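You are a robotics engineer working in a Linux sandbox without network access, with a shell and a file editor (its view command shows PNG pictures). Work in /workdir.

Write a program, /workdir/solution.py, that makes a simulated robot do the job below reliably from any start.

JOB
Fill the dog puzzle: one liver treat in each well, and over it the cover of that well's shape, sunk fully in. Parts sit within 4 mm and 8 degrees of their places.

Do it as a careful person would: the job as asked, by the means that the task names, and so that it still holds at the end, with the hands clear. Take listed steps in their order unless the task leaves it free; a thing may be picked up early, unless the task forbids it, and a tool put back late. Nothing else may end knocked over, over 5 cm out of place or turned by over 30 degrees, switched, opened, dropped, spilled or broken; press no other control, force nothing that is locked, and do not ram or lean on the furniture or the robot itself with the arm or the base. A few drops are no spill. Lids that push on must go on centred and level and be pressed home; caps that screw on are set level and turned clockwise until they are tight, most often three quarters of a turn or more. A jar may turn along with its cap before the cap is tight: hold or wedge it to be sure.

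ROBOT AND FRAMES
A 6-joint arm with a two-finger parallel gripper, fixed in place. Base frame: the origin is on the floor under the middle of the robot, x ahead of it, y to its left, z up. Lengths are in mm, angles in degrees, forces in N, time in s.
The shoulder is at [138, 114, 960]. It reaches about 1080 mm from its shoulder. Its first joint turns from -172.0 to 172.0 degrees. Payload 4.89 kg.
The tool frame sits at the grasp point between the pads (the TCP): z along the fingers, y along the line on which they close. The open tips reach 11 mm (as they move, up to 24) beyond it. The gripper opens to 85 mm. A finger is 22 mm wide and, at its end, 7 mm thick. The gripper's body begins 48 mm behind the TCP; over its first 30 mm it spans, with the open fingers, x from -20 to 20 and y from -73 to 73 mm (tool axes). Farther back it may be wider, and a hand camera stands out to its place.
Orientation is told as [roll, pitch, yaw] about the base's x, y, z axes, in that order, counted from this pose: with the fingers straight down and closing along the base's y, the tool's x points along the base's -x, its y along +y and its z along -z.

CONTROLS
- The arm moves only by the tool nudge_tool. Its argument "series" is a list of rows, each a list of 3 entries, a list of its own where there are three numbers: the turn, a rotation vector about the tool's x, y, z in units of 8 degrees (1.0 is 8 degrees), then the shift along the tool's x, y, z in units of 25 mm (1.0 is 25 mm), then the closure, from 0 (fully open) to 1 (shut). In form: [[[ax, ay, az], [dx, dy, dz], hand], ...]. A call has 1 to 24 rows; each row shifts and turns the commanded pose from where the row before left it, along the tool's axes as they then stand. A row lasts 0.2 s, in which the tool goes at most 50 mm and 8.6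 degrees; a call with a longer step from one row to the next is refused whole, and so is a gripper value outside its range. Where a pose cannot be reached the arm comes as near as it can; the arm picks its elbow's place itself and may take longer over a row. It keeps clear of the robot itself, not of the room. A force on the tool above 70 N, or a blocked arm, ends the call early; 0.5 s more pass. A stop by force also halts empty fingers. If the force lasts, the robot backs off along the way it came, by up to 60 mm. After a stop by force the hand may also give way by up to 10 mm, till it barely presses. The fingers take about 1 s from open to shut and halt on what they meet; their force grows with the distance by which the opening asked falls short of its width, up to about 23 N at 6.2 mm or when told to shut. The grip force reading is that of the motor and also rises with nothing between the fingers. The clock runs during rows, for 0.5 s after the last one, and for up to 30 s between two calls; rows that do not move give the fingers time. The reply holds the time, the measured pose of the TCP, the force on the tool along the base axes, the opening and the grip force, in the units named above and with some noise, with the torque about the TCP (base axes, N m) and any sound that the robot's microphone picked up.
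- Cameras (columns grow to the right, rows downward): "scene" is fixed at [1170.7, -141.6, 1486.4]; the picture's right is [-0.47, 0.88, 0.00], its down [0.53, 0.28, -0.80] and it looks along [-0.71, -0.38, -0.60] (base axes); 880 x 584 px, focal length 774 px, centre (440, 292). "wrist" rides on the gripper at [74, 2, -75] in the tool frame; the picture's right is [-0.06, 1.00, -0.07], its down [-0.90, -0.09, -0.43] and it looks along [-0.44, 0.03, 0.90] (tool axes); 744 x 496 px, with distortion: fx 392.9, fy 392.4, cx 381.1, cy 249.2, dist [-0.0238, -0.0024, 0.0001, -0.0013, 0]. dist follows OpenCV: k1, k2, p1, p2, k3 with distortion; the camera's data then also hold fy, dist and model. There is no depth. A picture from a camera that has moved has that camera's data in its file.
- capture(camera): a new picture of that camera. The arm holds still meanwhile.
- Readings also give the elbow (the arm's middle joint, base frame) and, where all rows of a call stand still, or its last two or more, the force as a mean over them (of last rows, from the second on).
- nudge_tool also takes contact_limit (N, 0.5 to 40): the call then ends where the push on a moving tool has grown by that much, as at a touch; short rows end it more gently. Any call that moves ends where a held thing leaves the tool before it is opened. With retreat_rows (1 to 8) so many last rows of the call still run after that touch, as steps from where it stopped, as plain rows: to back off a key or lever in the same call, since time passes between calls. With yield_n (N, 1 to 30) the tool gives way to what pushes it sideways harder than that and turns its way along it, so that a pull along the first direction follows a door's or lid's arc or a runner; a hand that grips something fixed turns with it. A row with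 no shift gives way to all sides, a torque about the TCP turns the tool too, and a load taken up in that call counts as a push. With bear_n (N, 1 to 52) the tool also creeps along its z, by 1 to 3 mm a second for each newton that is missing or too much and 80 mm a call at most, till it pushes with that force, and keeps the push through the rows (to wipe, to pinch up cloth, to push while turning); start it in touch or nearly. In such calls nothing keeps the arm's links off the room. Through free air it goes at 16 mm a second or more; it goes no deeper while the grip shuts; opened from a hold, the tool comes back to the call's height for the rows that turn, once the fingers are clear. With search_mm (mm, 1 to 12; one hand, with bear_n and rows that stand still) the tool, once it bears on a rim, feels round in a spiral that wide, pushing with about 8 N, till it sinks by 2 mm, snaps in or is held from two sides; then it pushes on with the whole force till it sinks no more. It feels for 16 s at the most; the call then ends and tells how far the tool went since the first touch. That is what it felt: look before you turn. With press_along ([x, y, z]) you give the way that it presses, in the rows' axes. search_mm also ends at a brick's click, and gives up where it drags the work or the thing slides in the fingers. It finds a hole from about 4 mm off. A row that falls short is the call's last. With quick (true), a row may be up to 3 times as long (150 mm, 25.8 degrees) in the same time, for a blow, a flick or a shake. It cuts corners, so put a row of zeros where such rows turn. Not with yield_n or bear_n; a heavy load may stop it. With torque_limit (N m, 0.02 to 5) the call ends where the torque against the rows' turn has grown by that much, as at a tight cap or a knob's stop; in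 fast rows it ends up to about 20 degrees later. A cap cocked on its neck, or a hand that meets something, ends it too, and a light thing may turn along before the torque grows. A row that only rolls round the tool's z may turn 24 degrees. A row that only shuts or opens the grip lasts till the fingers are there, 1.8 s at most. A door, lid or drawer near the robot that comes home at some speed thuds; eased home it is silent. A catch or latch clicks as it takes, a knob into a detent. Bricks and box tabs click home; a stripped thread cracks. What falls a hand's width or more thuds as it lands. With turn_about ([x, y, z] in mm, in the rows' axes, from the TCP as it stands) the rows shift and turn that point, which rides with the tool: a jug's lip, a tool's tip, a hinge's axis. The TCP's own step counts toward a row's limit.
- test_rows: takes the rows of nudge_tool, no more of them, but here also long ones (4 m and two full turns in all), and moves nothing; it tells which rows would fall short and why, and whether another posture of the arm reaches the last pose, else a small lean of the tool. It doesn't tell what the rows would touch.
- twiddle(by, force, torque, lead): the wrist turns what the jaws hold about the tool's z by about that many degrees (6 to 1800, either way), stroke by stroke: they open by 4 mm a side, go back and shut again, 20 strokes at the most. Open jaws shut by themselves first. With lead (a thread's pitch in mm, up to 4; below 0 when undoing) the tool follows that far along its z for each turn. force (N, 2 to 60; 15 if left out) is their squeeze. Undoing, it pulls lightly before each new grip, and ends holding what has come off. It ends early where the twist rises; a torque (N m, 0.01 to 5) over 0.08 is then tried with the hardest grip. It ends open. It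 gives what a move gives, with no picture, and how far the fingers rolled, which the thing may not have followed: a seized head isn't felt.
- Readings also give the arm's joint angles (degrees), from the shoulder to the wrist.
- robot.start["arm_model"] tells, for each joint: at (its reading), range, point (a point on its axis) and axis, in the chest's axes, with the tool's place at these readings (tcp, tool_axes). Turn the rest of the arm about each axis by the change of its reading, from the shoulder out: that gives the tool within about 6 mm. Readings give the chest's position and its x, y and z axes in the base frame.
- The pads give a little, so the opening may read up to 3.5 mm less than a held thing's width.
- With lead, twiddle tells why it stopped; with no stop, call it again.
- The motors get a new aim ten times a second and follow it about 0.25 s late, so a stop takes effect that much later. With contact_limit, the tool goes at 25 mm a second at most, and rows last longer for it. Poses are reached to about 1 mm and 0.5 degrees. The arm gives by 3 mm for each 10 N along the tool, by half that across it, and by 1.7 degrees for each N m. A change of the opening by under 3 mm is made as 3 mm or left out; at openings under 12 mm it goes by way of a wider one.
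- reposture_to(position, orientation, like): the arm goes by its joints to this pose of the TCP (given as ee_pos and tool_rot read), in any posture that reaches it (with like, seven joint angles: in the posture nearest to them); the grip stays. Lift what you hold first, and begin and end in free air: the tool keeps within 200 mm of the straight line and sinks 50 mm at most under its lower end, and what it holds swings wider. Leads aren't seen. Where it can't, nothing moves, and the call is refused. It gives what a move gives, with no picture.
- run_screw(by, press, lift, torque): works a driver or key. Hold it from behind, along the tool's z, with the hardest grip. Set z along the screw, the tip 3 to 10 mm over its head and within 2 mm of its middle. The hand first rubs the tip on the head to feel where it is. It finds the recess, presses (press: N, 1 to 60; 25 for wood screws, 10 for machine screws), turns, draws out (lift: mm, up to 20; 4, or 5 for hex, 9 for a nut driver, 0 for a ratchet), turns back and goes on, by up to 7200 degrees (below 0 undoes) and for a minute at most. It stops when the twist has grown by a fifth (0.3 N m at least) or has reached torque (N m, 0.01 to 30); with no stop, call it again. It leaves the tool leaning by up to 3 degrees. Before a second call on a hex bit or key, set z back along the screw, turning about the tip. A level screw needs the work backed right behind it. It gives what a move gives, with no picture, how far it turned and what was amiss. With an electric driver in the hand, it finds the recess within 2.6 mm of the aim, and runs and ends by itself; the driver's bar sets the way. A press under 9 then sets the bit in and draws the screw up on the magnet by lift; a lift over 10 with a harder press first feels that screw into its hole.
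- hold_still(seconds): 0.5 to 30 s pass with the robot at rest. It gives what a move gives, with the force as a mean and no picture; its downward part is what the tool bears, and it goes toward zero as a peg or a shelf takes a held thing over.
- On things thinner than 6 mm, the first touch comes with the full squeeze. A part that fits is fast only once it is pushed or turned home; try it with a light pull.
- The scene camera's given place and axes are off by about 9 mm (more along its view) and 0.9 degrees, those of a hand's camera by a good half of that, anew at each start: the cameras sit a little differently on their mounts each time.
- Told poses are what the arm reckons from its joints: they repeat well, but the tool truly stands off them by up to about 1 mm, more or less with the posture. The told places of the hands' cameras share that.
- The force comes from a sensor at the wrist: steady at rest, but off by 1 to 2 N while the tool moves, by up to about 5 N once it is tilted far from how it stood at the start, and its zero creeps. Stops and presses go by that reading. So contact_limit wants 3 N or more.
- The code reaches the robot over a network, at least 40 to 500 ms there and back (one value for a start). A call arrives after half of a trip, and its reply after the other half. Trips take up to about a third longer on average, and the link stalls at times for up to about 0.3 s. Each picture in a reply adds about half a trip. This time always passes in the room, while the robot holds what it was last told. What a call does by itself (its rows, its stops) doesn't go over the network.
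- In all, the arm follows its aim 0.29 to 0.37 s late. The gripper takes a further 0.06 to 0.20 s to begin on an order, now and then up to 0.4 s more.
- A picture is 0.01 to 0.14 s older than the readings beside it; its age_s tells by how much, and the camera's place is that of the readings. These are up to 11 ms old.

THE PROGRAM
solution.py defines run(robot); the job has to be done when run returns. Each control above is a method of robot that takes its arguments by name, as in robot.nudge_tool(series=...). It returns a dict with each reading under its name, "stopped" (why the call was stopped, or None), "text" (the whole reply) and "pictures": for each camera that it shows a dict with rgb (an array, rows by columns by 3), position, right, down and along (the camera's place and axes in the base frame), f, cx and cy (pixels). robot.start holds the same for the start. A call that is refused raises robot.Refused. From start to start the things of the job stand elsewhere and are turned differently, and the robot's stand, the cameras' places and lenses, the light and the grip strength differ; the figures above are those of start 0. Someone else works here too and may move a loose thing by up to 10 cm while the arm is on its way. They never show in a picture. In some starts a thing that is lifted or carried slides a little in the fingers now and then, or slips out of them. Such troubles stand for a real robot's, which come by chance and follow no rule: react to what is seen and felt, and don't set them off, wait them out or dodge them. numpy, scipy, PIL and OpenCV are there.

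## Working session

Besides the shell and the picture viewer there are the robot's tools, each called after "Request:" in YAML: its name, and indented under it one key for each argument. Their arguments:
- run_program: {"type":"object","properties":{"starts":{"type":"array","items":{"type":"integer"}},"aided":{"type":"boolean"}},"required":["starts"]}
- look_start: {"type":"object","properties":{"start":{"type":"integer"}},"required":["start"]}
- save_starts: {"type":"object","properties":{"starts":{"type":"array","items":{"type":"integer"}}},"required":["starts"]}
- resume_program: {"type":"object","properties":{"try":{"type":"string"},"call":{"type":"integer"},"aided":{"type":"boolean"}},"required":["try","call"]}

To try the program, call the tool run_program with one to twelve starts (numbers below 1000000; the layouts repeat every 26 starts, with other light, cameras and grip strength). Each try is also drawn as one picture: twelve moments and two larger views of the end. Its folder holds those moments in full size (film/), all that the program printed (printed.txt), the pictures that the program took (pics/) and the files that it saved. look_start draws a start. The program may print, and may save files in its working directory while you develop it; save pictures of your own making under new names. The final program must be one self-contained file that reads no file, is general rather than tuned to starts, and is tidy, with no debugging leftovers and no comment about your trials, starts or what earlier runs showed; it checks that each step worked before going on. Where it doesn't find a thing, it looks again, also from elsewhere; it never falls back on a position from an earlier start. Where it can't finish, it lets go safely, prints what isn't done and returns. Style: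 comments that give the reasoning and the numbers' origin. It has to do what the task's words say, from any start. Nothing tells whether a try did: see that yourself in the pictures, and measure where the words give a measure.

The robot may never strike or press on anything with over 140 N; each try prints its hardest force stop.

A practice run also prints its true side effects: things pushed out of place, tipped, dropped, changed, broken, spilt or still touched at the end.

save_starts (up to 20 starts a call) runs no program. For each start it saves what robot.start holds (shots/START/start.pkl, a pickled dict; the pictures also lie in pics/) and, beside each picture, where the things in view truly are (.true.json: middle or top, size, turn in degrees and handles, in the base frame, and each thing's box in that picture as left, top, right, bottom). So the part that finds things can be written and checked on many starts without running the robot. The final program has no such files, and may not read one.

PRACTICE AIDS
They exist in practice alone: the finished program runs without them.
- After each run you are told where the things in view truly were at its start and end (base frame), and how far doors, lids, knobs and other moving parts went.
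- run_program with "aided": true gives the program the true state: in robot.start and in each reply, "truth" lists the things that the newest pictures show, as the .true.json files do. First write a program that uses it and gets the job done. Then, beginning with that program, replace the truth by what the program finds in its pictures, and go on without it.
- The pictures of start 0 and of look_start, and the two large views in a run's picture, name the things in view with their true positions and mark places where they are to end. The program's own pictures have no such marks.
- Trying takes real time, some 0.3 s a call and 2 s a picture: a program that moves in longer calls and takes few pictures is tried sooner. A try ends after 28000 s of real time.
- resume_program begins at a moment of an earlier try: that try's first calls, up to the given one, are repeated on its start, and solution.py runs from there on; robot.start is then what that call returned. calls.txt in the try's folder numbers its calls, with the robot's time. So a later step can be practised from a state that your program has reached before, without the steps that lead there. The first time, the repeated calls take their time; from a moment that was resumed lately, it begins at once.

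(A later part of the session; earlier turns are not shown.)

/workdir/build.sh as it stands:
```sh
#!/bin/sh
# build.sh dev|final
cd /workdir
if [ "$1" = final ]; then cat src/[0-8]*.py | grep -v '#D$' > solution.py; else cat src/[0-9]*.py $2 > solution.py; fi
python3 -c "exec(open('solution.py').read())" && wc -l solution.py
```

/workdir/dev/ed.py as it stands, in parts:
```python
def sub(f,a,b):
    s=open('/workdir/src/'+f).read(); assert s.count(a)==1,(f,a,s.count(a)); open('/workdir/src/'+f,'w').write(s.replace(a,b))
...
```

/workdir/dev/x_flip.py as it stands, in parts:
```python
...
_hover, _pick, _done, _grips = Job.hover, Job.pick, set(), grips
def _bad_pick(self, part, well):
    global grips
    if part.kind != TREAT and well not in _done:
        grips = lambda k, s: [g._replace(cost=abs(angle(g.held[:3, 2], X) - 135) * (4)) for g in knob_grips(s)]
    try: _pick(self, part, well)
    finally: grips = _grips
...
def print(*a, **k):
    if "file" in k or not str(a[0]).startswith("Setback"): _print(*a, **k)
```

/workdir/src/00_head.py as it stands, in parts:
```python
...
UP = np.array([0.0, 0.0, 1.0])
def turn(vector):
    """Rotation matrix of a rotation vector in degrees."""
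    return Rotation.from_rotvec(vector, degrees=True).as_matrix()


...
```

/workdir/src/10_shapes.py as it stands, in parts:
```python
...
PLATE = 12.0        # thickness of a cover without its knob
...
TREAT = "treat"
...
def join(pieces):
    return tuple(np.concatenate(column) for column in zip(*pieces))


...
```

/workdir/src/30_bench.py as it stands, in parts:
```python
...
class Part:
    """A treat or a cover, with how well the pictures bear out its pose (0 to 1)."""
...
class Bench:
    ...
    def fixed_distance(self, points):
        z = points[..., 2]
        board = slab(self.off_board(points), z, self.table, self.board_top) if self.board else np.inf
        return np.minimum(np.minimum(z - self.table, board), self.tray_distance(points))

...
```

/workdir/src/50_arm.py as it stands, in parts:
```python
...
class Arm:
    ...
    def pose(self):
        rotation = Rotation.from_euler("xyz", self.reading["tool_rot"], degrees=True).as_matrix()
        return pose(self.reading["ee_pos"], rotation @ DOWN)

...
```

```bash
cd /workdir && cat src/40_find.py src/90_debug.py; cat dev/s.sh; grep -v '^ ' runs/017_start9/log.txt | head; head -7 runs/017_start9/log.txt | cut -c1-200
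```

```text
# ----------------------------------------------------------------------------------------------
# Finding the board and the loose parts.
# ----------------------------------------------------------------------------------------------
# How each part typically stands out from the wood and table round it, in View.colour's channels.
TINT = {"house": (-0.31, -0.70, -0.75), "heart": (-0.21, 0.90, 0.15), "bone": (0.30, -0.10, -0.08),
        "hexagon": (-0.14, 0.19, -0.51), "round": (0.0, 0.10, 0.74), "square": (-0.36, -0.81, -0.03),
        TREAT: (-0.35, 0.30, 0.10)}
TINTED = 0.15       # likeness below which a thing has not got a part's colour
TREAT_SHOWS = 0.95  # treat_contrast is about 0.4 for an empty pit and 1.7 for a filled one
LEVEL = (5, 5, 0.4, 0.02, 0.02, 10)     # slack of a thing that lies flat at a known height
FREE = (5, 5, 3, 10, 10, 20)


def likeness(contrast, kind):
    """0 to 1. Brightness counts half, because shadows and glare change it."""
    d, tint = contrast * [0.5, 1, 1], np.array(TINT[kind]) * [0.5, 1, 1]
    along = np.maximum(d @ unit(tint), 0)
    return (np.minimum(along / (0.6 * np.linalg.norm(tint)), 1)
            * (along / (np.linalg.norm(d, axis=-1) + 1e-6)) ** 4)


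def edge_field(colour, grain):
    """The edges of a flattened picture as complex numbers of size 0 to 1. They point at twice
    the angle of the gradient, so that a step up and a step down are the same."""
    edge = ((cv2.Sobel(colour, -1, 1, 0) + 1j * cv2.Sobel(colour, -1, 0, 1)) ** 2).sum(2) / 64
    return edge / (abs(edge) + 6 * grain)


def outline_score(field, rim, cells_per_mm):
    """How much of an outline, in its best turn, the edges show round each cell."""
    half = int(40 * cells_per_mm)
    best = 0
    for yaw in range(0, 360, 10):
        points, normals = apply(yawed(yaw), rim.points), apply(yawed(yaw), rim.normals)
        column, row, _ = np.rint(points * cells_per_mm).astype(int).T + half
        model = np.zeros((2 * half + 1,) * 2, np.complex64)
        np.add.at(model, (row, column), (normals[:, 0] + 1j * normals[:, 1]) ** 2 / len(points))
        best = np.maximum(best, cv2.filter2D(field.real, -1, model.real)
                          + cv2.filter2D(field.imag, -1, model.imag))
    return best


def blobs(view, bench):
    """(strength, kind, point) of patches that have a part's colour and size."""
    cell = 2.5
    grid = level_grid(bench.on_tray(0, 0, TRAY_HEIGHT)[:3, 3], 460, cell)
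    uv = view.project(grid)
    colour, shown = sample(view.colour, uv), view.shows(uv).astype(np.float32)
    # The background is the median over a hand's width; OpenCV wants 8 bits for that.
    packed = np.clip((colour - [4.4, 0.3, 0.3]) * 100 + 128, 0, 255).astype(np.uint8)
    contrast = (packed.astype(np.float32) - cv2.medianBlur(packed, 45)) / 100
    found = []
    for kind in TINT:
        like = (likeness(contrast, kind) * shown).astype(np.float32)
        width, count = (5.0, 14) if kind == TREAT else (15.0, 3)
        score = (cv2.GaussianBlur(like, (0, 0), width / cell)
                 - 1.2 * cv2.GaussianBlur(like, (0, 0), 2.2 * width / cell))
        if kind == "bone":      # as pale as wood, china and glare, but with a telling outline
            field = edge_field(colour, view.grain) * shown
            score = 0.5 * score + outline_score(field, RIM[kind], 0.97 * bench.scale / cell)
        found += [(score[i], kind, grid[i]) for i in peaks(score, count, 4) if score[i] > 0.1]
    return found


def tint_of(views, part):
    """How much the colour at a part's pose is that of such a part."""
    inner, outer = (4, 20) if part.kind == TREAT else (14, 42)
    own = apply(part.pose, (inner * ring(16) + 11 * UP) * part.scale)
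    around = part.middle + outer * ring(24)
    contrasts = [view.colour_at(own) - view.colour_at(around) for view in views]
    return likeness(np.median(contrasts, axis=0), part.kind)


def treat_contrast(view, seat):
    """A pit's floor is plain brown, but a treat in it shows lighter and redder on black. Only the
    darkest of the ring round it counts, since a slanting view also shows the lit wall there."""
    middle, around = (sample(view.colour, view.project(apply(seat.pose, points[None] * seat.scale)))
                      for points in (3 * ring(12) + CUBE * UP, 10.5 * ring(24) + (CUBE + 2) * UP))
    return np.median(middle @ [1, 3, 0]) - np.percentile(around @ [1, 3, 0], 15)


def stance(eye, point, height, tilt=(0, 0, 0)):
    """The pose of a part whose middle is seen along that line of sight, if it lies at that height."""
    return pose(toward(point[None], eye, height + CUBE / 2)[0], turn(tilt)) @ pose(-CUBE / 2 * UP)


def stances(kind, eye, point, bench):
    """The usual ways for a part to lie, but for its turn."""
    top = bench.tray[2, 3]
    heights = [bench.table, bench.board_top]
    if bench.over_tray(stance(eye, point, top)[:3, 3]):
        depths = (0, RECESS, PIT_FLOOR - GRIP, PIT_FLOOR) if kind == TREAT else (0, RECESS)
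        heights += [top - depth * bench.scale for depth in depths]
    result = [stance(eye, point, height) for height in heights]
    if kind != TREAT:       # across the board's edge
        result += [stance(eye, point, bench.board_top - 4, 19 * axis) for axis in ring(8)]
    return result


def odd_stances(kind, eye, point, bench):
    """How a part may lie after a fall: on or against another, on its side or on its knob."""
    on_tray = bench.over_tray(point)
    heights = bench.tray[2, 3] + np.array([-8, 8]) if on_tray else bench.table + np.array([10, 23])
    tilts = (15, 35) if kind == TREAT else (20, 42, 65, 90, 115, 137, 158)
    turns = [tilt * axis for tilt in tilts for axis in ring(12)] + [(0, 0, 0)]
    turns += [] if kind == TREAT else [(180, 0, 0)]
    return [stance(eye, point, height, tilt) for height, tilt in product(heights, turns)]


def locate(kind, views, starts, bench, radius=9, step=1.5):
    """The best fit of such a part near any of the given poses, however it is turned."""
    edges, scale = edges_of(kind), bench.scale
    guesses = [T @ yawed(yaw) for T in starts for yaw in range(0, PERIOD[kind], 15)]
    fits = [refine(views, edges, T, scale, LEVEL if kind == TREAT and T[2, 2] > 0.99 else FREE)
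            for T in slide(views, edges, guesses, scale, radius, 6 + len(starts) // 8, step=step)]
    if kind != TREAT:       # a plate looks the same from both sides: only the knob tells
        fits += [T @ pose(PLATE * scale * UP, turn([0, 180, 0])) for T in fits]
    return max((Part(kind, T, scale, agreement(views, edges, T, scale)) for T in fits),
               key=lambda part: part.match - bench.doubt(part))


def locate_held(view, held):
    """The part in the fingers. Between flat pads it can only slide along them, swing about the
    closing line, and spin about its knob; the less of that a fit needs, the likelier it is."""
    edges, axes, start = edges_of(held.kind), view.tool[:3, :3], view.tool @ held.pose
    if held.kind == TREAT:
        spins, slack = [0], (0.4, 0.1, 0.4, 0.05, 0.5, 0.05)
    else:
        spins, slack = [0] if held.kind == "round" else range(-16, 17, 8), (1, 1, 0.5, 0.3, 1, 3)
    pads = view.tool @ pose(16 * UP)
    guesses = [pads @ pose(rotation=turn([0, swing, 0])) @ inverse(pads) @ start @ yawed(spin)
               for swing, spin in product(range(-24, 25, 8), spins)]
    slid = slide([view], edges, guesses, held.scale, 8, keep=4, axes=axes.T[::2], step=1.0)
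    fits = [refine([view], edges, T, held.scale, slack, (T, axes)) for T in [start] + slid]
    return max((Part(held.kind, inverse(view.tool) @ T, held.scale, agreement([view], edges, T, held.scale))
                for T in fits), key=lambda fit: fit.match - np.dot(gap(fit.pose, held.pose), (0.02, 0.005)))


def find_parts(views, bench):
    """The loose parts that the pictures show, the covers first: their knobs look like treats.
    A cover that fits nowhere may lie askew, so its likeliest places are kept for a closer look."""
    leads = sorted(((strength, kind, point, view.camera[:3, 3]) for view in views
                    for strength, kind, point in blobs(view, bench)), key=lambda lead: -lead[0])
    parts, known = [], [bench.seat(name, name) for name in bench.covered]
    for kind in (kind for kind in TINT if kind not in bench.covered):
        tried = []
        for _, _, point, eye in (lead for lead in leads if lead[1] == kind):
            if len(tried) == (24 if kind == TREAT else 6):
                break
            if any(part.distance(toward(point[None], eye, part.middle[2])) < 2
                   for part in known + tried):
                continue
            showing = sorted((view for view in views if view.sees(point + 10 * ring(4)).all()),
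                             key=lambda view: view.range_to(point))[:4]
            if showing:
                part = locate(kind, showing, stances(kind, eye, point, bench), bench)
                part.match *= min(1, tint_of(showing, part) / (2 * TINTED))
                tried.append(part)
        sure = any(part.match > SURE for part in tried)
        count, least = (10, MAYBE) if kind == TREAT else (1, SURE) if sure else (4, MAYBE / 3)
        for part in sorted(tried, key=lambda part: -part.match)[:count]:
            if part.match > least and all(other.distance(part.middle) > 4 for other in known):
                parts.append(part)
                known += [part] if part.match > FOUND else []
    return parts


def find_board(views, bench):
    """Pose and half sizes of the board: the rectangle of about 500 x 256 mm, turned by up to 30
    degrees against the tray, along which the flattened pictures show the most edges."""
    cell = 2.0
    patch = level_grid(np.zeros(3), 380, cell)
    frame = bench.on_tray(0, 0, TRAY_HEIGHT)
    field, count = 0, 1
    for view in views:
        uv = view.project(apply(frame, patch))
        field = field + view.shows(uv) * edge_field(sample(view.colour, uv), view.grain)
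        count = count + view.shows(uv)
    field, best = field / count, (0.12, None)
    for yaw in np.arange(-30, 30.1, 0.5):
        spin = cv2.getRotationMatrix2D(((len(patch) - 1) / 2,) * 2, yaw, 1)
        across = cv2.warpAffine((field * np.exp(-2j * np.radians(yaw))).real, spin, field.shape)
        ends, sides = cv2.blur(np.maximum(across, 0), (1, 115)), cv2.blur(np.maximum(-across, 0), (231, 1))
        for a, b in product(range(117, 134, 2), range(59, 70)):
            score = (ends[b:-b, 2 * a:] + ends[b:-b, :-2 * a]
                     + sides[2 * b:, a:-a] + sides[:-2 * b, a:-a]) / 4
            _, top, _, (column, row) = cv2.minMaxLoc(score)
            if top > best[0]:
                best = top, (frame @ yawed(yaw) @ pose(patch[row + b, column + a]),
                             cell * np.array([a, b]))
    return best[1]


# ---- development only
import pickle as _pickle, time as _time, traceback as _tb
_S = {"n": 0, "truth": [], "keep": [], "clock": 0, "calls": 0, "f": None}
def _fmt(a):
    if isinstance(a, np.ndarray) and a.shape == (4, 4):
        return "<%.1f %.1f %.1f y%.1f t%.1f>" % (*a[:3, 3], np.degrees(np.arctan2(a[1, 0], a[0, 0])), min(angle(a[:3, 2], UP), 180 - angle(a[:3, 2], UP)))
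    if isinstance(a, (list, tuple, np.ndarray)): return "[" + " ".join(map(_fmt, a)) + "]"
    if isinstance(a, (float, np.floating)): return "%.2f" % a
    return str(a)
def note(*a):
    print("%4.0f c%d p%d" % (_S["clock"], _S["calls"], _S["n"]), *map(_fmt, a), file=_S["f"], flush=True)
def keep(tag, **kw): _S["keep"].append(dict(tag=tag, n=_S["n"], **kw))
def truth(kind, T, scale):
    mid = apply(T, np.array([0, {"heart": -1.9, "house": 3.45}.get(kind, 0), 8 if kind == TREAT else 15]) * scale)
    c = [t for t in _S["truth"] if t["name"] in ("liver " + kind, kind + " cover")]
    if not c: return ""
    t = min(c, key=lambda t: np.linalg.norm(t["centre"] - mid)); p = PERIOD[kind]
    return "TRUE " + _fmt(np.round(t["centre"] - mid, 1)) + " dy%.0f t%s" % (0 if kind == "round" else (t["yaw"] - np.degrees(np.arctan2(T[1, 0], T[0, 0])) + p / 2) % p - p / 2, t["tilt"])
class _Proxy:
    def __init__(self, robot): self.r = robot; self.start = robot.start; self.Refused = robot.Refused; self.last = robot.start
    def nudge_tool(self, **kw):
        r = self.last = self.r.nudge_tool(**kw); _S["clock"] = r["clock"]; _S["calls"] += 1
        if r["stopped"] and "as much as was asked" not in r["stopped"]: note("STOP", r["stopped"], r["ee_pos"], r["opening"])
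        return r
    def capture(self, **kw):
        r = self.r.capture(**kw); _S["n"] += 1; _S["calls"] += 1; _S["truth"] = r.get("truth", [])
        p = dict(r["pictures"][kw["camera"]]); p["rgb"] = cv2.imencode(".png", p["rgb"])[1]
        keep("pic", pic=p, truth=_S["truth"], opening=self.last["opening"]); return {"pictures": r["pictures"]}
_run = run
def run(robot):
    _S["f"] = open("log.txt", "w"); t0 = _time.time()
    try: _run(_Proxy(robot))
    except Exception: note("CRASH", _tb.format_exc()); print(_tb.format_exc()[-400:])
    note("END", _time.time() - t0, _time.process_time()); _pickle.dump(_S["keep"], open("keep.pkl", "wb"))
#!/bin/sh
# short digest of runs
for r in "$@"; do echo "== $r"; grep -hE "^ *[0-9]+ c[0-9]+ p[0-9]+ (FALL|pressed|SETBACK|odd|END|CRASH|refind|grip ([6-9][0-9]|1[0-9][0-9])\.)" /workdir/runs/$r/log.txt | sed 's/^ *[0-9]* //; s/SETBACK/!/; s/\(\.[0-9]\)0 /\1 /g' | cut -c1-90; echo drops $(grep -hE " (drop|result) " /workdir/runs/$r/log.txt | awk '$4=="drop"{printf "%s:",$7} $4=="result"{printf "%s,%s ",$(NF-1),$NF}'); echo sinks $(grep -h " sink " /workdir/runs/$r/log.txt | awk '{printf "%s ",$7}'); done
AttributeError: 'NoneType' object has no attribute 'kind'

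   6 c3 p2 spot 0.82 <602.9 -617.6 808.2 y174.6 t0.0> <579.1 -525.1 1209.3 y119.8 t0.1>
  32 c14 p7 tray <602.2 -616.6 811.5 y174.4 t0.0> 0.94 [0.82 0.87 0.88 0.88 0.85 0.87] <0.5 0.6 -1.3 y0.2 t0.3>
  55 c27 p13 track 0.86 <0.0 0.2 -0.1 y-0.1 t0.0>
  55 c27 p13 survey False [<618.0 -588.8 780.3 y-179.7 t0.0> [254.00 132.00]] [hou 0.76 [-0.80 0.30 16.50] dy180 t0] [hea 0.67 [0.60 0.20 -2.30] dy0 t0] [bon 0.71 [0.40 0.40 -1.00] dy-0 t0] [hex 0.78 
  72 c30 p14 part house 0.97 0.97 1.00 <415.8 -695.9 792.3 y55.2 t0.4> TRUE [-0.50 -0.30 16.80] dy180 t0
  75 c32 p15 part house 0.93 0.92 1.00 <415.9 -696.0 792.8 y55.3 t0.5> TRUE [-0.40 -0.30 16.40] dy180 t0
  75 c32 p15 CRASH Traceback (most recent call last):
```

```bash
cd /workdir && grep -nE "square|squ |odd|SETBACK|FALL|park|grip " runs/016_start8/log.txt | cut -c1-210 | sed -n 1,200p | tail -62 | head -40; sed -n '/^def cover_edges/,/^def treat_edges/p' src/10_shapes.py; grep -n "PLATE\b.*=\|KNOB_TOP.*=" src/10_shapes.py
```

```text
99: 613 c221 p84 SETBACK the bone is not where it seemed to be 24.90
100: 628 c225 p86 odd 0.10 0.14 <37.9 -567.3 796.9 y-160.7 t87.5>
102: 628 c225 p86 SETBACK the bone is not where it seemed to be 24.90
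103: 643 c229 p88 odd 0.11 0.11 <188.6 -626.3 788.8 y96.0 t67.5>
105: 643 c229 p88 SETBACK the bone is not where it seemed to be 24.90
106: 662 c234 p90 odd 0.65 0.86 <354.9 -900.3 791.8 y-35.2 t34.2>
109: 675 c236 p91 grip 132.40 45.66 <350.0 -897.1 795.0 y144.6 t45.7> [-88.97 66.30 57.62 155.11 54.70 -43.50] 207.51
113: 687 c240 p91 SETBACK the well can't be reached with this grip 39.60
114: 687 c240 p91 park <258.4 -694.7 813.1 y-60.0 t63.0>
117: 723 c258 p97 survey False [<486.0 -669.1 774.2 y170.0 t0.0> [254.00 124.00]] [hea 0.23 [498.70 -74.70 2.30] dy91 t129] [hea 0.21 [599.50 -93.30 2.60] dy-16 t129] [hea 0.20 [-0.00 5.90 -4.40] dy165 t129] [h
120: 747 c263 p99 grip 19.20 16.72 <252.2 -785.3 804.4 y65.9 t24.3> [-82.04 49.36 79.84 150.23 102.50 29.73] 35.28
134: 778 c278 p104 grip 21.00 16.72 <718.1 -589.3 816.7 y154.2 t24.8> [-53.79 55.05 66.44 143.56 78.38 -25.78] 0.00
137: 794 c283 p104 FALL hexagon <634.4 -601.4 964.4 y-20.0 t80.0> 104.00
138: 798 c285 p104 SETBACK let fall 0.00
140: 819 c299 p110 survey False [<485.9 -669.1 774.2 y170.0 t0.0> [254.00 124.00]] [hea 0.21 [499.00 -74.50 2.40] dy90 t129] [hea 0.20 [4.30 0.20 -5.80] dy40 t129] [hea 0.19 [577.10 -93.40 0.80] dy102 t129] [he
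143: 837 c304 p112 grip -0.00 16.72 <673.1 -600.1 814.3 y75.5 t0.1> [-53.40 60.90 45.46 106.33 89.89 51.11] 0.00
157: 866 c319 p117 grip 21.00 16.72 <267.2 -612.4 816.8 y51.8 t23.3> [-76.43 33.79 105.98 154.33 108.38 49.54] 0.00
160: 882 c324 p117 FALL round <316.6 -616.6 919.9 y180.0 t90.0> 114.00
161: 885 c326 p117 SETBACK let fall 0.00
163: 912 c341 p123 survey False [<485.9 -669.0 774.4 y170.0 t0.0> [254.00 124.00]] [hea 0.23 [501.40 -72.00 2.40] dy89 t129] [hea 0.21 [577.20 -93.60 1.10] dy102 t129] [hea 0.20 [601.50 -91.50 7.10] dy-41 t129]
166: 929 c346 p125 grip -0.00 16.72 <280.7 -615.5 814.1 y-31.1 t0.2> [-82.03 34.66 95.58 130.09 90.20 129.09] 0.00
178: 955 c360 p129 part square 0.68 0.68 0.98 <659.0 -751.1 774.6 y38.0 t0.5> TRUE [0.10 0.10 -0.30] dy0 t0
179: 959 c362 p130 part square 0.63 0.59 0.98 <658.8 -751.0 774.8 y38.0 t0.3> TRUE [0.30 0.00 -0.40] dy-0 t0
180: 959 c362 p130 grip 21.00 16.72 <658.2 -748.0 816.1 y97.9 t24.0> [-56.95 68.75 38.23 129.03 99.66 23.21] 0.00
183: 973 c366 p130 FALL square <586.1 -728.3 911.5 y-20.0 t70.0> 94.00
184: 977 c368 p130 SETBACK let fall 0.00
186: 998 c382 p136 survey False [<485.9 -669.0 774.4 y170.0 t0.0> [254.00 124.00]] [hea 0.21 [497.60 -49.70 11.10] dy-171 t137] [hea 0.19 [573.20 -63.40 5.00] dy140 t137] [hea 0.19 [2.60 -1.50 -1.60] dy174 t137
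187:1011 c385 p137 part square 0.67 0.67 0.98 <666.1 -790.9 791.5 y74.6 t0.4> TRUE [-0.00 0.90 -17.20] dy0 t180
188:1014 c387 p138 part square 0.62 0.58 1.00 <666.1 -790.8 791.8 y74.7 t0.5> TRUE [0.00 0.90 -17.50] dy0 t180
189:1014 c387 p138 grip 21.00 16.72 <660.4 -785.5 832.0 y-45.8 t42.0> [-63.44 67.28 49.57 157.28 77.66 166.65] 23.46
192:1022 c390 p138 SETBACK the fingers missed the square 24.90
194:1042 c404 p144 survey False [<485.9 -669.0 774.1 y170.1 t0.0> [254.00 124.00]] [hea 0.22 [494.90 -44.80 6.80] dy129 t137] [hea 0.20 [0.80 -2.10 -2.70] dy173 t137] [hea 0.19 [592.50 -69.80 3.90] dy53 t137] [
195:1067 c410 p146 odd 0.21 0.31 <46.2 -821.4 788.6 y94.6 t21.6>
196:1067 c410 p146 part square 0.31 0.26 0.90 <46.2 -821.4 788.6 y94.6 t21.6> TRUE [614.80 34.30 16.00] dy-20 t180
197:1067 c410 p146 SETBACK the square is not where it seemed to be 24.40
198:1074 c412 p147 part square 0.24 0.24 0.10 <47.7 -883.6 761.3 y-0.0 t1.7> TRUE [618.10 93.20 13.10] dy-15 t180
199:1074 c412 p147 SETBACK the square is not where it seemed to be 24.40
200:1083 c416 p149 odd 0.22 0.30 <153.7 -826.0 795.8 y2.9 t11.0>
201:1083 c416 p149 part square 0.30 0.35 0.88 <153.7 -826.0 795.8 y2.9 t11.0> TRUE [510.30 38.20 9.60] dy-18 t180
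202:1083 c416 p149 SETBACK the square is not where it seemed to be 24.40
def cover_edges(eye, name):
    rim, around = RIM[name], ring(24)
    foot = rim.points - PLAY * rim.normals
    near, far = (PLATE, 0) if eye[2] > PLATE / 2 else (0, PLATE)
    wall = rim.distance(toward(foot + far * UP, eye, near)) > 1 - PLAY
    points, tangents = join([(foot + near * UP, rim.tangents),
                             (foot[wall] + far * UP, rim.tangents[wall])])
    # The knob: the far half of its shoulder, the near half of its root, its flanks, its flat top.
    shoulder = KNOB_TOP - KNOB_CHAMFER
    back = around[around @ eye < KNOB_RADIUS + 0.15 * eye[2]]
    front = around[around @ eye > KNOB_RADIUS + 0.15 * eye[2]]
    flank = KNOB_RADIUS * unit(np.cross(UP, eye))
    slant = np.hypot(eye[0], eye[1]) / np.linalg.norm(eye)
    heights = np.linspace(PLATE + 2, shoulder - 2, int(9 * slant))[:, None] * UP
    upright = np.broadcast_to(UP, heights.shape)
    knob, along = join([(KNOB_RADIUS * back + shoulder * UP, np.cross(UP, back)),
                        (KNOB_RADIUS * front + PLATE * UP, np.cross(UP, front)),
                        (heights + flank, upright), (heights - flank, upright)])
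    if near == 0:
        seen = rim.distance(toward(knob, eye, 0)) > 0
        return join([(points, tangents), (knob[seen], along[seen])])
    seen = np.all([np.hypot(*toward(points, eye, h)[:, :2].T) > KNOB_RADIUS + 1
                   for h in (PLATE + 4, PLATE + 10, shoulder)], axis=0)
    top = (KNOB_RADIUS - KNOB_CHAMFER) * around[::2] + KNOB_TOP * UP
    return join([(points[seen], tangents[seen]), (knob, along), (top, np.cross(UP, around[::2]))])


def treat_edges(eye):
12:PLATE = 12.0        # thickness of a cover without its knob
13:KNOB_TOP = 30.0
143:                   for h in (PLATE + 4, PLATE + 10, shoulder)], axis=0)
```

```bash
cd /workdir && cat src/10_shapes.py | sed -n 1,167p
```

```text
# ----------------------------------------------------------------------------------------------
# The toy. Its measures were taken from close-up pictures and hold for a tray of 240 x 160 mm;
# the whole set comes a few percent larger or smaller, which the program measures as its scale.
# Outlines are signed distances (negative inside), about the middle of a well's pit.
# ----------------------------------------------------------------------------------------------
TRAY_HALF = np.array([120.0, 80.0])
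TRAY_HEIGHT = 33.0
RECESS = 7.8        # depth of the shaped step on which a cover rests
PIT_FLOOR = 28.0    # depth, from the tray's top, of the pit that takes the treat
PLAY = 1.15         # between a cover and the wall of its well
PLATE = 12.0        # thickness of a cover without its knob
KNOB_TOP = 30.0
KNOB_RADIUS = 7.65
KNOB_CHAMFER = 2.65
CUBE = 15.5         # edge of a treat, as its outline shows in a picture
CUBE_ROUNDING = 2.25
GRIP = 16.0         # width of a treat, and of a knob, between the pads
BOARD = 12.0        # the board under the tray (not part of the set, so never scaled)

TREAT = "treat"
# The covers in the leaflet's order, with the middle of each well in the tray's frame.
WELLS = {"house": (75, 37), "heart": (0, 37), "bone": (-75, 37),
         "hexagon": (75, -37), "round": (0, -37), "square": (-75, -37)}
# The turn after which a shape looks the same (for the disc: the step in which turns are tried).
PERIOD = {"house": 360, "heart": 360, "bone": 180, "hexagon": 60, "round": 15, "square": 90,
          TREAT: 90}


def polygon(x, y, corners):
    corners = np.array(corners, float)
    distance, inside = np.inf, True
    for a, b in zip(corners, np.roll(corners, -1, 0)):
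        e, u, v = b - a, x - a[0], y - a[1]
        t = np.clip((u * e[0] + v * e[1]) / (e @ e), 0, 1)
        distance = np.minimum(distance, np.hypot(u - t * e[0], v - t * e[1]))
        inside = inside & (e[0] * v > e[1] * u)
    return np.where(inside, -distance, distance)


def ring(count):
    """Unit vectors evenly round the z axis."""
    a = np.arange(count) * 2 * np.pi / count
    return np.column_stack([np.cos(a), np.sin(a), 0 * a])


def rounded_box(x, y, half_x, half_y, radius):
    u, v = abs(x) - half_x + radius, abs(y) - half_y + radius
    return np.hypot(np.maximum(u, 0), np.maximum(v, 0)) + np.minimum(np.maximum(u, v), 0) - radius


def heart(x, y):
    """Each half is the hull of a lobe and the rounded tip."""
    lobe, lobe_radius, tip, tip_radius = np.array([11.9, 7.9]), 16.6, np.array([0, -23.5]), 4.8
    length, e = np.linalg.norm(tip - lobe), unit(tip - lobe)
    slope = (lobe_radius - tip_radius) / length
    x, y = abs(x) - lobe[0], y - lobe[1]
    u, v = x * e[0] + y * e[1], abs(x * e[1] - y * e[0])
    t = np.clip(u - v * slope / np.sqrt(1 - slope ** 2), 0, length)
    return np.hypot(u - t, v) - lobe_radius + slope * t


class Outline:
    """A flat shape: a table of its signed distance, and points along its rim."""

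    def __init__(self, distance, half=48.0, cell=0.25, spacing=2.0):
        self.half, self.cell = half, cell
        axis = np.arange(-half, half + cell, cell)
        self.table = distance(*np.meshgrid(axis, axis))
        contours = cv2.findContours((self.table < 0).astype(np.uint8), cv2.RETR_EXTERNAL,
                                    cv2.CHAIN_APPROX_NONE)[0]
        x, y = axis[contours[0][::round(spacing / cell), 0]].T
        self.normals = unit(np.column_stack([distance(x + 0.01, y) - distance(x - 0.01, y),
                                             distance(x, y + 0.01) - distance(x, y - 0.01), 0 * x]))
        self.points = np.column_stack([x, y, 0 * x]) - self.normals * distance(x, y)[:, None]
        self.tangents = np.cross(UP, self.normals)

    def distance(self, points):
        near = np.clip(points[..., :2], -self.half, self.half)
        i = np.rint((near + self.half) / self.cell).astype(int)
        return self.table[i[..., 1], i[..., 0]] + abs(points[..., :2] - near).max(-1)


RIM = {
    "house": Outline(lambda x, y: polygon(x, y, [(-18.5, -18.5), (18.5, -18.5), (18.5, 7.9),
                                                 (0, 25.4), (-18.5, 7.9)]) - 3.7),
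    "heart": Outline(heart),
    "bone": Outline(lambda x, y: np.minimum(np.hypot(abs(x) - 19, abs(y) - 10.5) - 12.5,
                                            rounded_box(x, y, 19, 16.7, 0))),
    "hexagon": Outline(lambda x, y: polygon(x, y, 23.3 * ring(6)[:, :2]) - 4.4),
    "round": Outline(lambda x, y: np.hypot(x, y) - 25.6),
    "square": Outline(lambda x, y: rounded_box(x, y, 22.7, 22.7, 5.6)),
}
PIT = Outline(lambda x, y: polygon(x, y, 13.6 * ring(12)[:, :2]))
TRAY = Outline(lambda x, y: rounded_box(x, y, *TRAY_HALF, 16), half=160, cell=1.0, spacing=5.0)


def toward(points, eye, height):
    """Where the lines of sight from the points to the eye pass the given height."""
    return points + (eye - points) * ((height - points[:, 2:]) / (eye[2] - points[:, 2:] + 1e-9))


def join(pieces):
    return tuple(np.concatenate(column) for column in zip(*pieces))


# The three functions below give the edges that an eye sees of a thing, as points and tangents.
# The eye and the edges are in the thing's frame. That of the tray lies in its top face; those
# of a cover and a treat lie in the middle of their undersides.
def tray_edges(eye, covered=()):
    pieces = [(TRAY.points, TRAY.tangents)]
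    for name, (x, y) in WELLS.items():
        if name not in covered:
            rim, middle = RIM[name], np.array([x, y, 0])
            pit = PIT.points - RECESS * UP
            seen = rim.distance(toward(pit, eye - middle, 0)) < -1
            pieces += [(rim.points + middle, rim.tangents), (pit[seen] + middle, PIT.tangents[seen])]
    return join(pieces)


def cover_edges(eye, name):
    rim, around = RIM[name], ring(24)
    foot = rim.points - PLAY * rim.normals
    near, far = (PLATE, 0) if eye[2] > PLATE / 2 else (0, PLATE)
    wall = rim.distance(toward(foot + far * UP, eye, near)) > 1 - PLAY
    points, tangents = join([(foot + near * UP, rim.tangents),
                             (foot[wall] + far * UP, rim.tangents[wall])])
    # The knob: the far half of its shoulder, the near half of its root, its flanks, its flat top.
    shoulder = KNOB_TOP - KNOB_CHAMFER
    back = around[around @ eye < KNOB_RADIUS + 0.15 * eye[2]]
    front = around[around @ eye > KNOB_RADIUS + 0.15 * eye[2]]
    flank = KNOB_RADIUS * unit(np.cross(UP, eye))
    slant = np.hypot(eye[0], eye[1]) / np.linalg.norm(eye)
    heights = np.linspace(PLATE + 2, shoulder - 2, int(9 * slant))[:, None] * UP
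    upright = np.broadcast_to(UP, heights.shape)
    knob, along = join([(KNOB_RADIUS * back + shoulder * UP, np.cross(UP, back)),
                        (KNOB_RADIUS * front + PLATE * UP, np.cross(UP, front)),
                        (heights + flank, upright), (heights - flank, upright)])
    if near == 0:
        seen = rim.distance(toward(knob, eye, 0)) > 0
        return join([(points, tangents), (knob[seen], along[seen])])
    seen = np.all([np.hypot(*toward(points, eye, h)[:, :2].T) > KNOB_RADIUS + 1
                   for h in (PLATE + 4, PLATE + 10, shoulder)], axis=0)
    top = (KNOB_RADIUS - KNOB_CHAMFER) * around[::2] + KNOB_TOP * UP
    return join([(points[seen], tangents[seen]), (knob, along), (top, np.cross(UP, around[::2]))])


def treat_edges(eye):
    """The silhouette of a rounded cube: each edge between a seen face and an unseen one."""
    core, middle = CUBE / 2 - CUBE_ROUNDING, CUBE / 2 * UP
    eye, pieces = eye - middle, []
    for k in range(3):
        along, u, v = np.roll(np.eye(3), k, axis=0)
        for a, b in ((u, v), (u, -v), (-u, v), (-u, -v)):
            da, db = eye @ a - CUBE / 2, eye @ b - CUBE / 2
            if da * db < 0:
                slant = np.hypot(da, db) / np.linalg.norm(eye)
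                count = round(8 * slant)
                steps = ((np.arange(count) + 0.5) / max(count, 1) * 2 - 1)[:, None] * core
                line = middle + core * (a + b) + CUBE_ROUNDING * unit(a * abs(db) + b * abs(da))
                pieces.append((line + steps * along, np.tile(along, (count, 1))))
    return join(pieces)


def edges_of(kind):
    return treat_edges if kind == TREAT else lambda eye: cover_edges(eye, kind)
```

```bash
cd /workdir && python3 - <<'E'
exec(open('dev/ed.py').read())
sub('40_find.py','''    if kind != TREAT:       # a plate looks the same from both sides: only the knob tells
        fits += [T @ pose(PLATE * scale * UP, turn([0, 180, 0])) for T in fits]
''','''    # A plate looks much the same from both sides: one that floats a knob's length high is on its knob.
    if kind != TREAT and bench.board:
        fits = [T @ pose(PLATE * scale * UP, turn([0, 180, 0]))
                if bench.fixed_distance(Part(kind, T, scale).skin).min() > 15 else T for T in fits]
''')
s=open('dev/x_flip.py').read().replace("try: _pick(self, part, well)","try: return _pick(self, part, well)");open('dev/x_flip.py','w').write(s)
E
cat dev/ed.py; grep -n "floats a knob" -A4 src/40_find.py; ./build.sh dev dev/x_flip.py
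```

```text
def sub(f,a,b):
    s=open('/workdir/src/'+f).read(); assert s.count(a)==1,(f,a,s.count(a)); open('/workdir/src/'+f,'w').write(s.replace(a,b))
def cut(f,a,b,new):
    s=open('/workdir/src/'+f).read(); i=s.index(a); j=s.index(b,i) if b else len(s); open('/workdir/src/'+f,'w').write(s[:i]+new+s[j:])
118:    # A plate looks much the same from both sides: one that floats a knob's length high is on its knob.
119-    if kind != TREAT and bench.board:
120-        fits = [T @ pose(PLATE * scale * UP, turn([0, 180, 0]))
121-                if bench.fixed_distance(Part(kind, T, scale).skin).min() > 15 else T for T in fits]
122-    return max((Part(kind, T, scale, agreement(views, edges, T, scale)) for T in fits),
1825 solution.py
```

Request:
run_program:
  starts: [8,9]
  aided: true

```text
start 8: the program ran to its end; ended at 2161 s after 793 calls; force stops 0; side effects: none; picture: runs/018_start8/film.png
truly, at the start (base frame, mm): dog puzzle middle [455.0, -706.0, 791.0], turned 168.0 degrees; liver treat middle [639.0, -539.0, 770.0], turned -30.0 degrees; liver treat middle [442.0, -510.0, 770.0], turned -134.0 degrees; liver treat middle [440.0, -574.0, 782.0], turned 81.0 degrees; liver treat middle [395.0, -507.0, 770.0], turned -158.0 degrees; liver treat middle [349.0, -497.0, 770.0], turned 152.0 degrees; liver treat middle [555.0, -529.0, 770.0], turned -91.0 degrees; bone cover middle [288.0, -556.0, 790.0], turned 165.0 degrees; heart cover middle [709.0, -695.0, 790.0], turned -5.0 degrees; house cover middle [225.0, -738.0, 790.0], turned 79.0 degrees; square cover middle [659.0, -751.0, 790.0], turned -142.0 degrees; round cover middle [265.0, -614.0, 790.0], turned 86.0 degrees; hexagon cover middle [722.0, -591.0,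 790.0], turned -175.0 degrees; treat board middle [486.0, -668.0, 768.0], turned 170.0 degrees
truly, at the end (base frame, mm): dog puzzle middle [457.0, -707.0, 791.0], turned 167.0 degrees; liver treat middle [278.0, -647.0, 782.0], turned -70.0 degrees; liver treat middle [442.0, -510.0, 770.0], turned -134.0 degrees; liver treat middle [440.0, -574.0, 782.0], turned 81.0 degrees; liver treat middle [395.0, -507.0, 770.0], turned -158.0 degrees; liver treat middle [349.0, -497.0, 770.0], turned 152.0 degrees; liver treat middle [555.0, -529.0, 770.0], turned -91.0 degrees; bone cover middle [525.0, -763.0, 816.0], turned -13.0 degrees; heart cover middle [629.0, -606.0, 801.0], turned -131.0 degrees; house cover middle [182.0, -665.0, 779.0], turned -115.0 degrees; square cover middle [659.0, -751.0, 790.0], turned -142.0 degrees; round cover middle [465.0, -670.0, 816.0], turned 165.0 degrees; hexagon cover middle [389.0, -653.0, 816.0], turned 107.0 degrees; treat board middle [486.0, -668.0, 768.0], turned 170.0 degrees
truly, parts that move: wire bail turns from 0 (shut) to 115 (open) degrees: 0 at the start, 0 to 0 on the way, 0 at the end; citrus press lever turns from -6 (shut) to 100 (open) degrees: 100 at the start, 100 to 100 on the way, 100 at the end
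Not done: the cover of the house well.
Not done: the cover of the heart well.
Not done: the cover of the square well.

start 9: the program ran to its end; ended at 1529 s after 641 calls; force stops 0; side effects: puzzle hexagon on the floor; picture: runs/018_start9/film.png
truly, at the start (base frame, mm): dog puzzle middle [602.0, -616.0, 796.0], turned 174.0 degrees; liver treat middle [811.0, -537.0, 788.0], turned -180.0 degrees; liver treat middle [852.0, -639.0, 788.0], turned 71.0 degrees; liver treat middle [344.0, -582.0, 776.0], turned -46.0 degrees; liver treat middle [339.0, -629.0, 776.0], turned 120.0 degrees; liver treat middle [386.0, -637.0, 788.0], turned 169.0 degrees; liver treat middle [516.0, -467.0, 788.0], turned -142.0 degrees; bone cover middle [425.0, -417.0, 782.0], turned 154.0 degrees; heart cover middle [893.0, -527.0, 782.0], turned -53.0 degrees; house cover middle [418.0, -698.0, 795.0], turned -125.0 degrees; square cover middle [441.0, -572.0, 795.0], turned -141.0 degrees; round cover middle [844.0, -705.0, 795.0], turned 141.0 degrees; hexagon cover middle [732.0, -422.0, 782.0], turned -151.0 degrees; orange half middle [179.0, -627.0, 794.0], turned -104.0 degrees; orange half middle [242.0, -643.0, 794.0], turned -103.0 degrees; fruit plate middle [206.0, -653.0, 778.0], turned -104.0 degrees
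truly, at the end (base frame, mm): dog puzzle middle [602.0, -616.0, 796.0], turned 174.0 degrees; liver treat middle [811.0, -537.0, 788.0], turned -180.0 degrees; liver treat middle [852.0, -639.0, 788.0], turned 71.0 degrees; liver treat middle [344.0, -582.0, 776.0], turned -46.0 degrees; liver treat middle [342.0, -631.0, 776.0], turned 133.0 degrees; liver treat middle [382.0, -644.0, 788.0], turned -166.0 degrees; liver treat middle [516.0, -467.0, 788.0], turned -142.0 degrees; bone cover middle [669.0, -659.0, 818.0], turned 174.0 degrees; heart cover middle [598.0, -650.0, 818.0], turned 176.0 degrees; house cover middle [529.0, -647.0, 818.0], turned 175.0 degrees; square cover middle [676.0, -589.0, 818.0], turned -6.0 degrees; round cover middle [606.0, -583.0, 818.0], turned -127.0 degrees; orange half middle [179.0, -627.0, 794.0], turned -104.0 degrees; orange half middle [242.0, -643.0, 794.0], turned -103.0 degrees; fruit plate middle [206.0, -653.0, 778.0], turned -104.0 degrees; orange half middle [197.0, -690.0, 794.0], turned -104.0 degrees
truly, parts that move: wire bail turns from 0 (shut) to 115 (open) degrees: 0 at the start, 0 to 0 on the way, 0 at the end
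Not done: the cover of the hexagon well.
```

```bash
cd /workdir && grep -E " (FALL|SETBACK|park|grip|STOP|out|refind) " runs/018_start8/log.txt | sed 's/^ *[0-9]* c[0-9]* //; s/SETBACK/!/' | cut -c1-70 | uniq -f1 -c | awk '{$1=$1};1' | head -130
```

```text
1 p15 grip 12.00 16.72 <232.5 -732.6 815.0 y58.2 t42.0> [-78.55 46.97 95
1 p15 FALL house <297.4 -706.3 858.5 y180.0 t50.0> 92.00
1 p15 ! let fall 0.00
1 p26 grip 12.00 16.72 <702.5 -688.6 815.0 y145.1 t42.7> [-59.42 62.26 6
1 p26 park <634.3 -615.8 819.3 y140.0 t30.0>
6 p26 ! the house could not be got at 25.30
1 p38 grip 12.00 16.72 <628.6 -615.1 815.2 y150.9 t42.5> [-62.85 51.22 8
1 p38 FALL heart <562.9 -644.7 854.6 y20.0 t60.0> 102.00
1 p38 ! let fall 0.00
1 p47 grip 119.20 57.05 <666.9 -598.4 795.4 y-6.2 t6.9> [-54.33 57.36 57
1 p47 ! the well can't be reached with this grip 56.80
1 p47 park <620.1 -601.4 795.6 y-40.0 t42.0>
4 p55 ! the heart is not where it seemed to be 24.90
1 p77 ! the heart is not where it seemed to be 25.30
1 p79 grip 12.00 16.72 <293.4 -550.6 814.9 y44.4 t42.5> [-65.18 36.16 11
1 p79 FALL bone <485.3 -708.6 860.7 y-20.0 t60.0> 102.00
1 p79 ! let fall 0.00
1 p87 grip -0.00 16.72 <545.7 -731.5 848.6 y108.2 t0.4> [-65.15 63.23 35
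1 p92 grip 12.00 16.72 <724.3 -572.0 813.0 y-127.8 t25.9> [-56.26 57.88
1 p92 FALL hexagon <567.5 -532.8 919.9 y40.0 t90.0> 132.00
1 p92 ! let fall 0.00
1 p100 grip 128.20 55.49 <614.1 -489.5 792.1 y61.3 t6.0> [-50.06 45.53 8
1 p100 ! the well can't be reached with this grip 55.20
1 p100 park <319.7 -552.6 801.9 y-140.0 t57.0>
1 p109 ! the hexagon is not where it seemed to be 24.90
1 p124 grip 12.00 16.72 <257.5 -611.2 814.6 y154.1 t42.7> [-99.13 34.38
1 p124 park <264.5 -715.6 821.0 y120.0 t30.0>
1 p124 ! the hexagon could not be got at 25.30
1 p127 ! the hexagon is not where it seemed to be 25.30
1 p136 ! the hexagon is not where it seemed to be 24.40
1 p145 ! the hexagon is not where it seemed to be 24.90
1 p153 grip 12.00 16.72 <261.8 -709.1 815.1 y123.7 t42.2> [-92.36 42.70
1 p153 FALL round <280.2 -673.7 920.2 y180.0 t90.0> 132.00
1 p153 ! let fall 0.00
1 p161 grip 3.00 16.72 <247.2 -673.7 815.1 y-61.3 t5.7> [-86.27 37.76 91
1 p165 STOP stopped in row 8: it sank and bears again, or is held from t
4 p168 ! the square is not where it seemed to be 24.90
3 p189 ! the square is not where it seemed to be 24.40
7 p197 ! the house could not be got at 24.40
1 p211 ! the heart is not where it seemed to be 24.40
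1 p221 grip 0.00 16.72 <639.2 -539.5 798.5 y59.2 t0.0> [-52.72 51.70 66.
1 p221 park <277.5 -647.8 810.0 y20.0 t0.0>
1 p221 STOP stopped in row 7: the held thing left the tool; the commande
1 p221 ! stopped in row 7: the held thing left the tool 14.30
4 p229 ! the heart is not where it seemed to be 25.30
1 p250 ! the heart is not where it seemed to be 24.90
1 p253 grip 89.20 55.43 <309.1 -560.7 799.7 y-140.9 t22.1> [-86.05 34.43
1 p253 ! the well can't be reached with this grip 55.20
1 p253 park <312.1 -554.0 801.8 y-140.0 t54.0>
1 p261 grip -0.00 16.72 <319.3 -546.8 814.3 y-100.2 t0.6> [-77.64 29.43
2 p268 ! the square is not where it seemed to be 25.30
3 p285 ! the square is not where it seemed to be 24.90
2 p305 ! the square is not where it seemed to be 24.40
```

View /workdir/runs/018_start8/film.png

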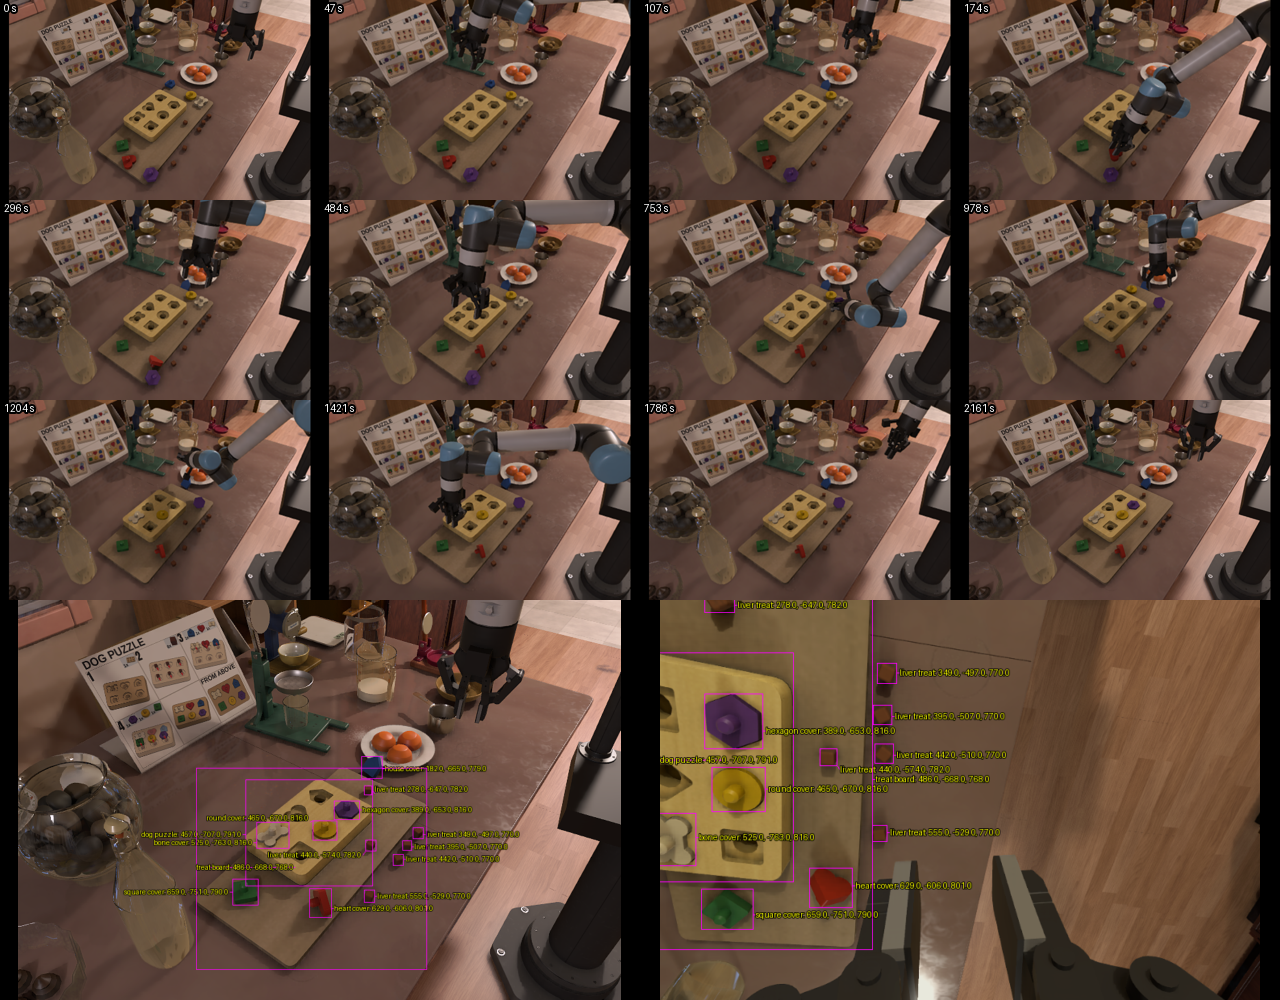

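```bash
cd /workdir && grep -E " survey " runs/018_start8/log.txt | python3 -c "
import sys,re
for l in sys.stdin:
    print(l.split()[2],l.split()[4],re.findall(r'\[<(.*?)>',l)[0][:26],' | '.join(m[0]+' '+m[1] for m in re.findall(r'squ (\S+) \[(\S+ \S+)',l)),' || ',' | '.join(m[0]+' '+m[1] for m in re.findall(r'hea (\S+) \[(\S+ \S+)',l)))
" | cut -c1-260; grep -E " part square " runs/018_start8/log.txt | cut -c1-130 | head -5
```

```text
p13 False 486.0 -669.1 773.9 y170.0  0.60 0.00 -0.20  ||  0.64 -0.30 0.10
p21 False 486.0 -669.2 773.8 y170.0  0.30 612.30 89.60 | 0.30 611.60 134.90 | 0.26 493.10 76.70  ||  0.69 -0.60 0.40
p44 False 485.8 -669.2 774.3 y170.0  0.31 611.80 85.60 | 0.31 611.20 134.40 | 0.26 492.70 76.40  ||  0.27 5.20 -2.50 | 0.20 552.70 25.20 | 0.20 628.60 11.10 | 0.19 648.60 15.40
p53 False 485.8 -669.1 774.3 y170.0  0.31 611.60 134.50 | 0.30 611.90 85.80 | 0.26 492.40 76.70  ||  0.23 -2.10 2.30 | 0.20 500.80 20.20 | 0.19 577.00 7.40 | 0.19 596.70 11.00
p75 True 485.9 -669.1 774.1 y170.0  0.33 612.20 86.30 | 0.31 610.60 134.90 | 0.26 492.90 77.00  ||  0.19 598.60 13.60 | 0.18 506.90 26.80 | 0.18 -2.60 2.50 | 0.17 543.30 240.30
p85 False 486.0 -669.1 774.2 y170.0  0.61 -0.10 -0.40  ||  0.25 -2.40 2.30 | 0.24 499.40 25.60 | 0.19 598.10 6.70 | 0.17 577.00 6.30
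p98 False 486.0 -669.2 774.4 y170.0  0.31 611.40 85.80 | 0.31 610.00 134.70 | 0.26 492.30 76.40  ||  0.23 -2.70 2.60 | 0.20 502.10 26.60 | 0.18 594.50 10.50 | 0.18 537.00 238.80
p106 False 485.9 -669.2 774.6 y170.0  0.31 609.60 75.00 | 0.26 510.60 79.90  ||  0.24 499.30 18.40 | 0.24 535.70 83.90 | 0.20 593.20 27.20 | 0.20 -4.50 3.70
p115 False 485.6 -671.2 774.9 y170.0  0.56 0.20 0.00  ||  0.24 -4.70 3.70 | 0.20 496.70 20.10 | 0.18 592.90 -1.20
p133 False 486.0 -669.2 774.6 y170.1  0.28 609.60 72.10 | 0.26 510.40 79.70  ||  0.24 532.80 83.60 | 0.23 -3.20 2.80 | 0.23 497.60 19.70 | 0.17 599.90 27.50
p142 False 485.7 -671.3 774.6 y170.0  0.29 496.20 79.60  ||  0.23 -4.60 3.50 | 0.19 593.10 -1.20 | 0.18 498.20 22.00
p151 False 486.0 -669.2 774.5 y170.1  0.30 609.60 75.50 | 0.26 510.60 80.00  ||  0.26 499.60 18.40 | 0.25 -3.80 2.20 | 0.24 535.30 84.20 | 0.21 597.70 29.30
p159 False 485.9 -669.1 774.2 y170.0  0.33 611.90 85.70 | 0.31 610.10 134.50 | 0.27 492.60 76.60 | 0.19 468.10 -81.50  ||  0.20 599.90 9.60 | 0.19 499.40 25.30 | 0.19 576.70 6.00 | 0.18 -0.80 0.40
p187 True 487.1 -668.4 774.4 y169.7  0.30 600.10 132.50 | 0.28 606.40 83.70 | 0.28 492.40 76.70  ||  0.19 509.80 24.60 | 0.18 599.50 14.80 | 0.17 537.60 236.30 | 0.16 -1.00 1.90
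p227 False 485.2 -668.0 774.3 y169.7  0.31 611.20 134.40 | 0.28 606.30 82.60 | 0.26 492.10 76.90  ||  0.24 -2.60 2.60 | 0.19 498.00 18.90 | 0.19 537.40 235.80 | 0.18 575.80 7.70
p248 True 485.2 -668.0 774.4 y169.7  0.22 618.30 74.90 | 0.18 511.00 297.90 | 0.17 510.60 74.60  ||  0.19 497.40 16.00 | 0.18 535.90 81.60 | 0.18 -5.40 2.70 | 0.15 531.80 325.10
p259 False 485.1 -668.1 774.5 y169.7  0.27 609.10 77.60 | 0.25 495.10 79.10  ||  0.24 499.50 18.70 | 0.23 535.70 81.10 | 0.18 -4.40 4.50 | 0.17 603.60 22.20
p284 True 487.0 -668.4 774.6 y169.7  0.21 618.00 75.00 | 0.16 510.80 297.80 | 0.16 510.80 74.80  ||  0.19 -3.10 2.70 | 0.18 497.60 18.80 | 0.16 598.70 15.90 | 0.14 531.70 325.00
p303 True 485.1 -667.9 774.4 y169.7  0.33 611.60 85.60 | 0.31 611.20 134.50 | 0.27 492.40 76.50  ||  0.19 506.40 25.50 | 0.18 580.40 -4.10 | 0.17 -1.30 1.80 | 0.17 535.50 237.70
1176 c459 p168 part square 0.36 0.41 0.20 <192.2 -669.8 790.0 y65.8 t39.9> TRUE [475.60 -86.10 12.00] dy-28 t0
1192 c464 p170 part square 0.30 0.43 0.11 <187.1 -845.7 777.6 y-3.1 t68.3> TRUE [486.50 94.30 6.60] dy41 t0
1212 c470 p172 part square 0.28 0.22 0.90 <53.5 -825.4 771.8 y13.1 t24.9> TRUE [612.10 74.10 4.00] dy25 t0
1222 c472 p173 part square 0.19 0.19 0.17 <52.2 -885.2 770.5 y8.9 t17.7> TRUE [610.60 131.30 4.60] dy29 t0
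1301 c507 p189 part square 0.29 0.41 0.09 <187.9 -844.9 779.0 y-6.6 t68.2> TRUE [485.60 93.50 5.20] dy45 t0
```

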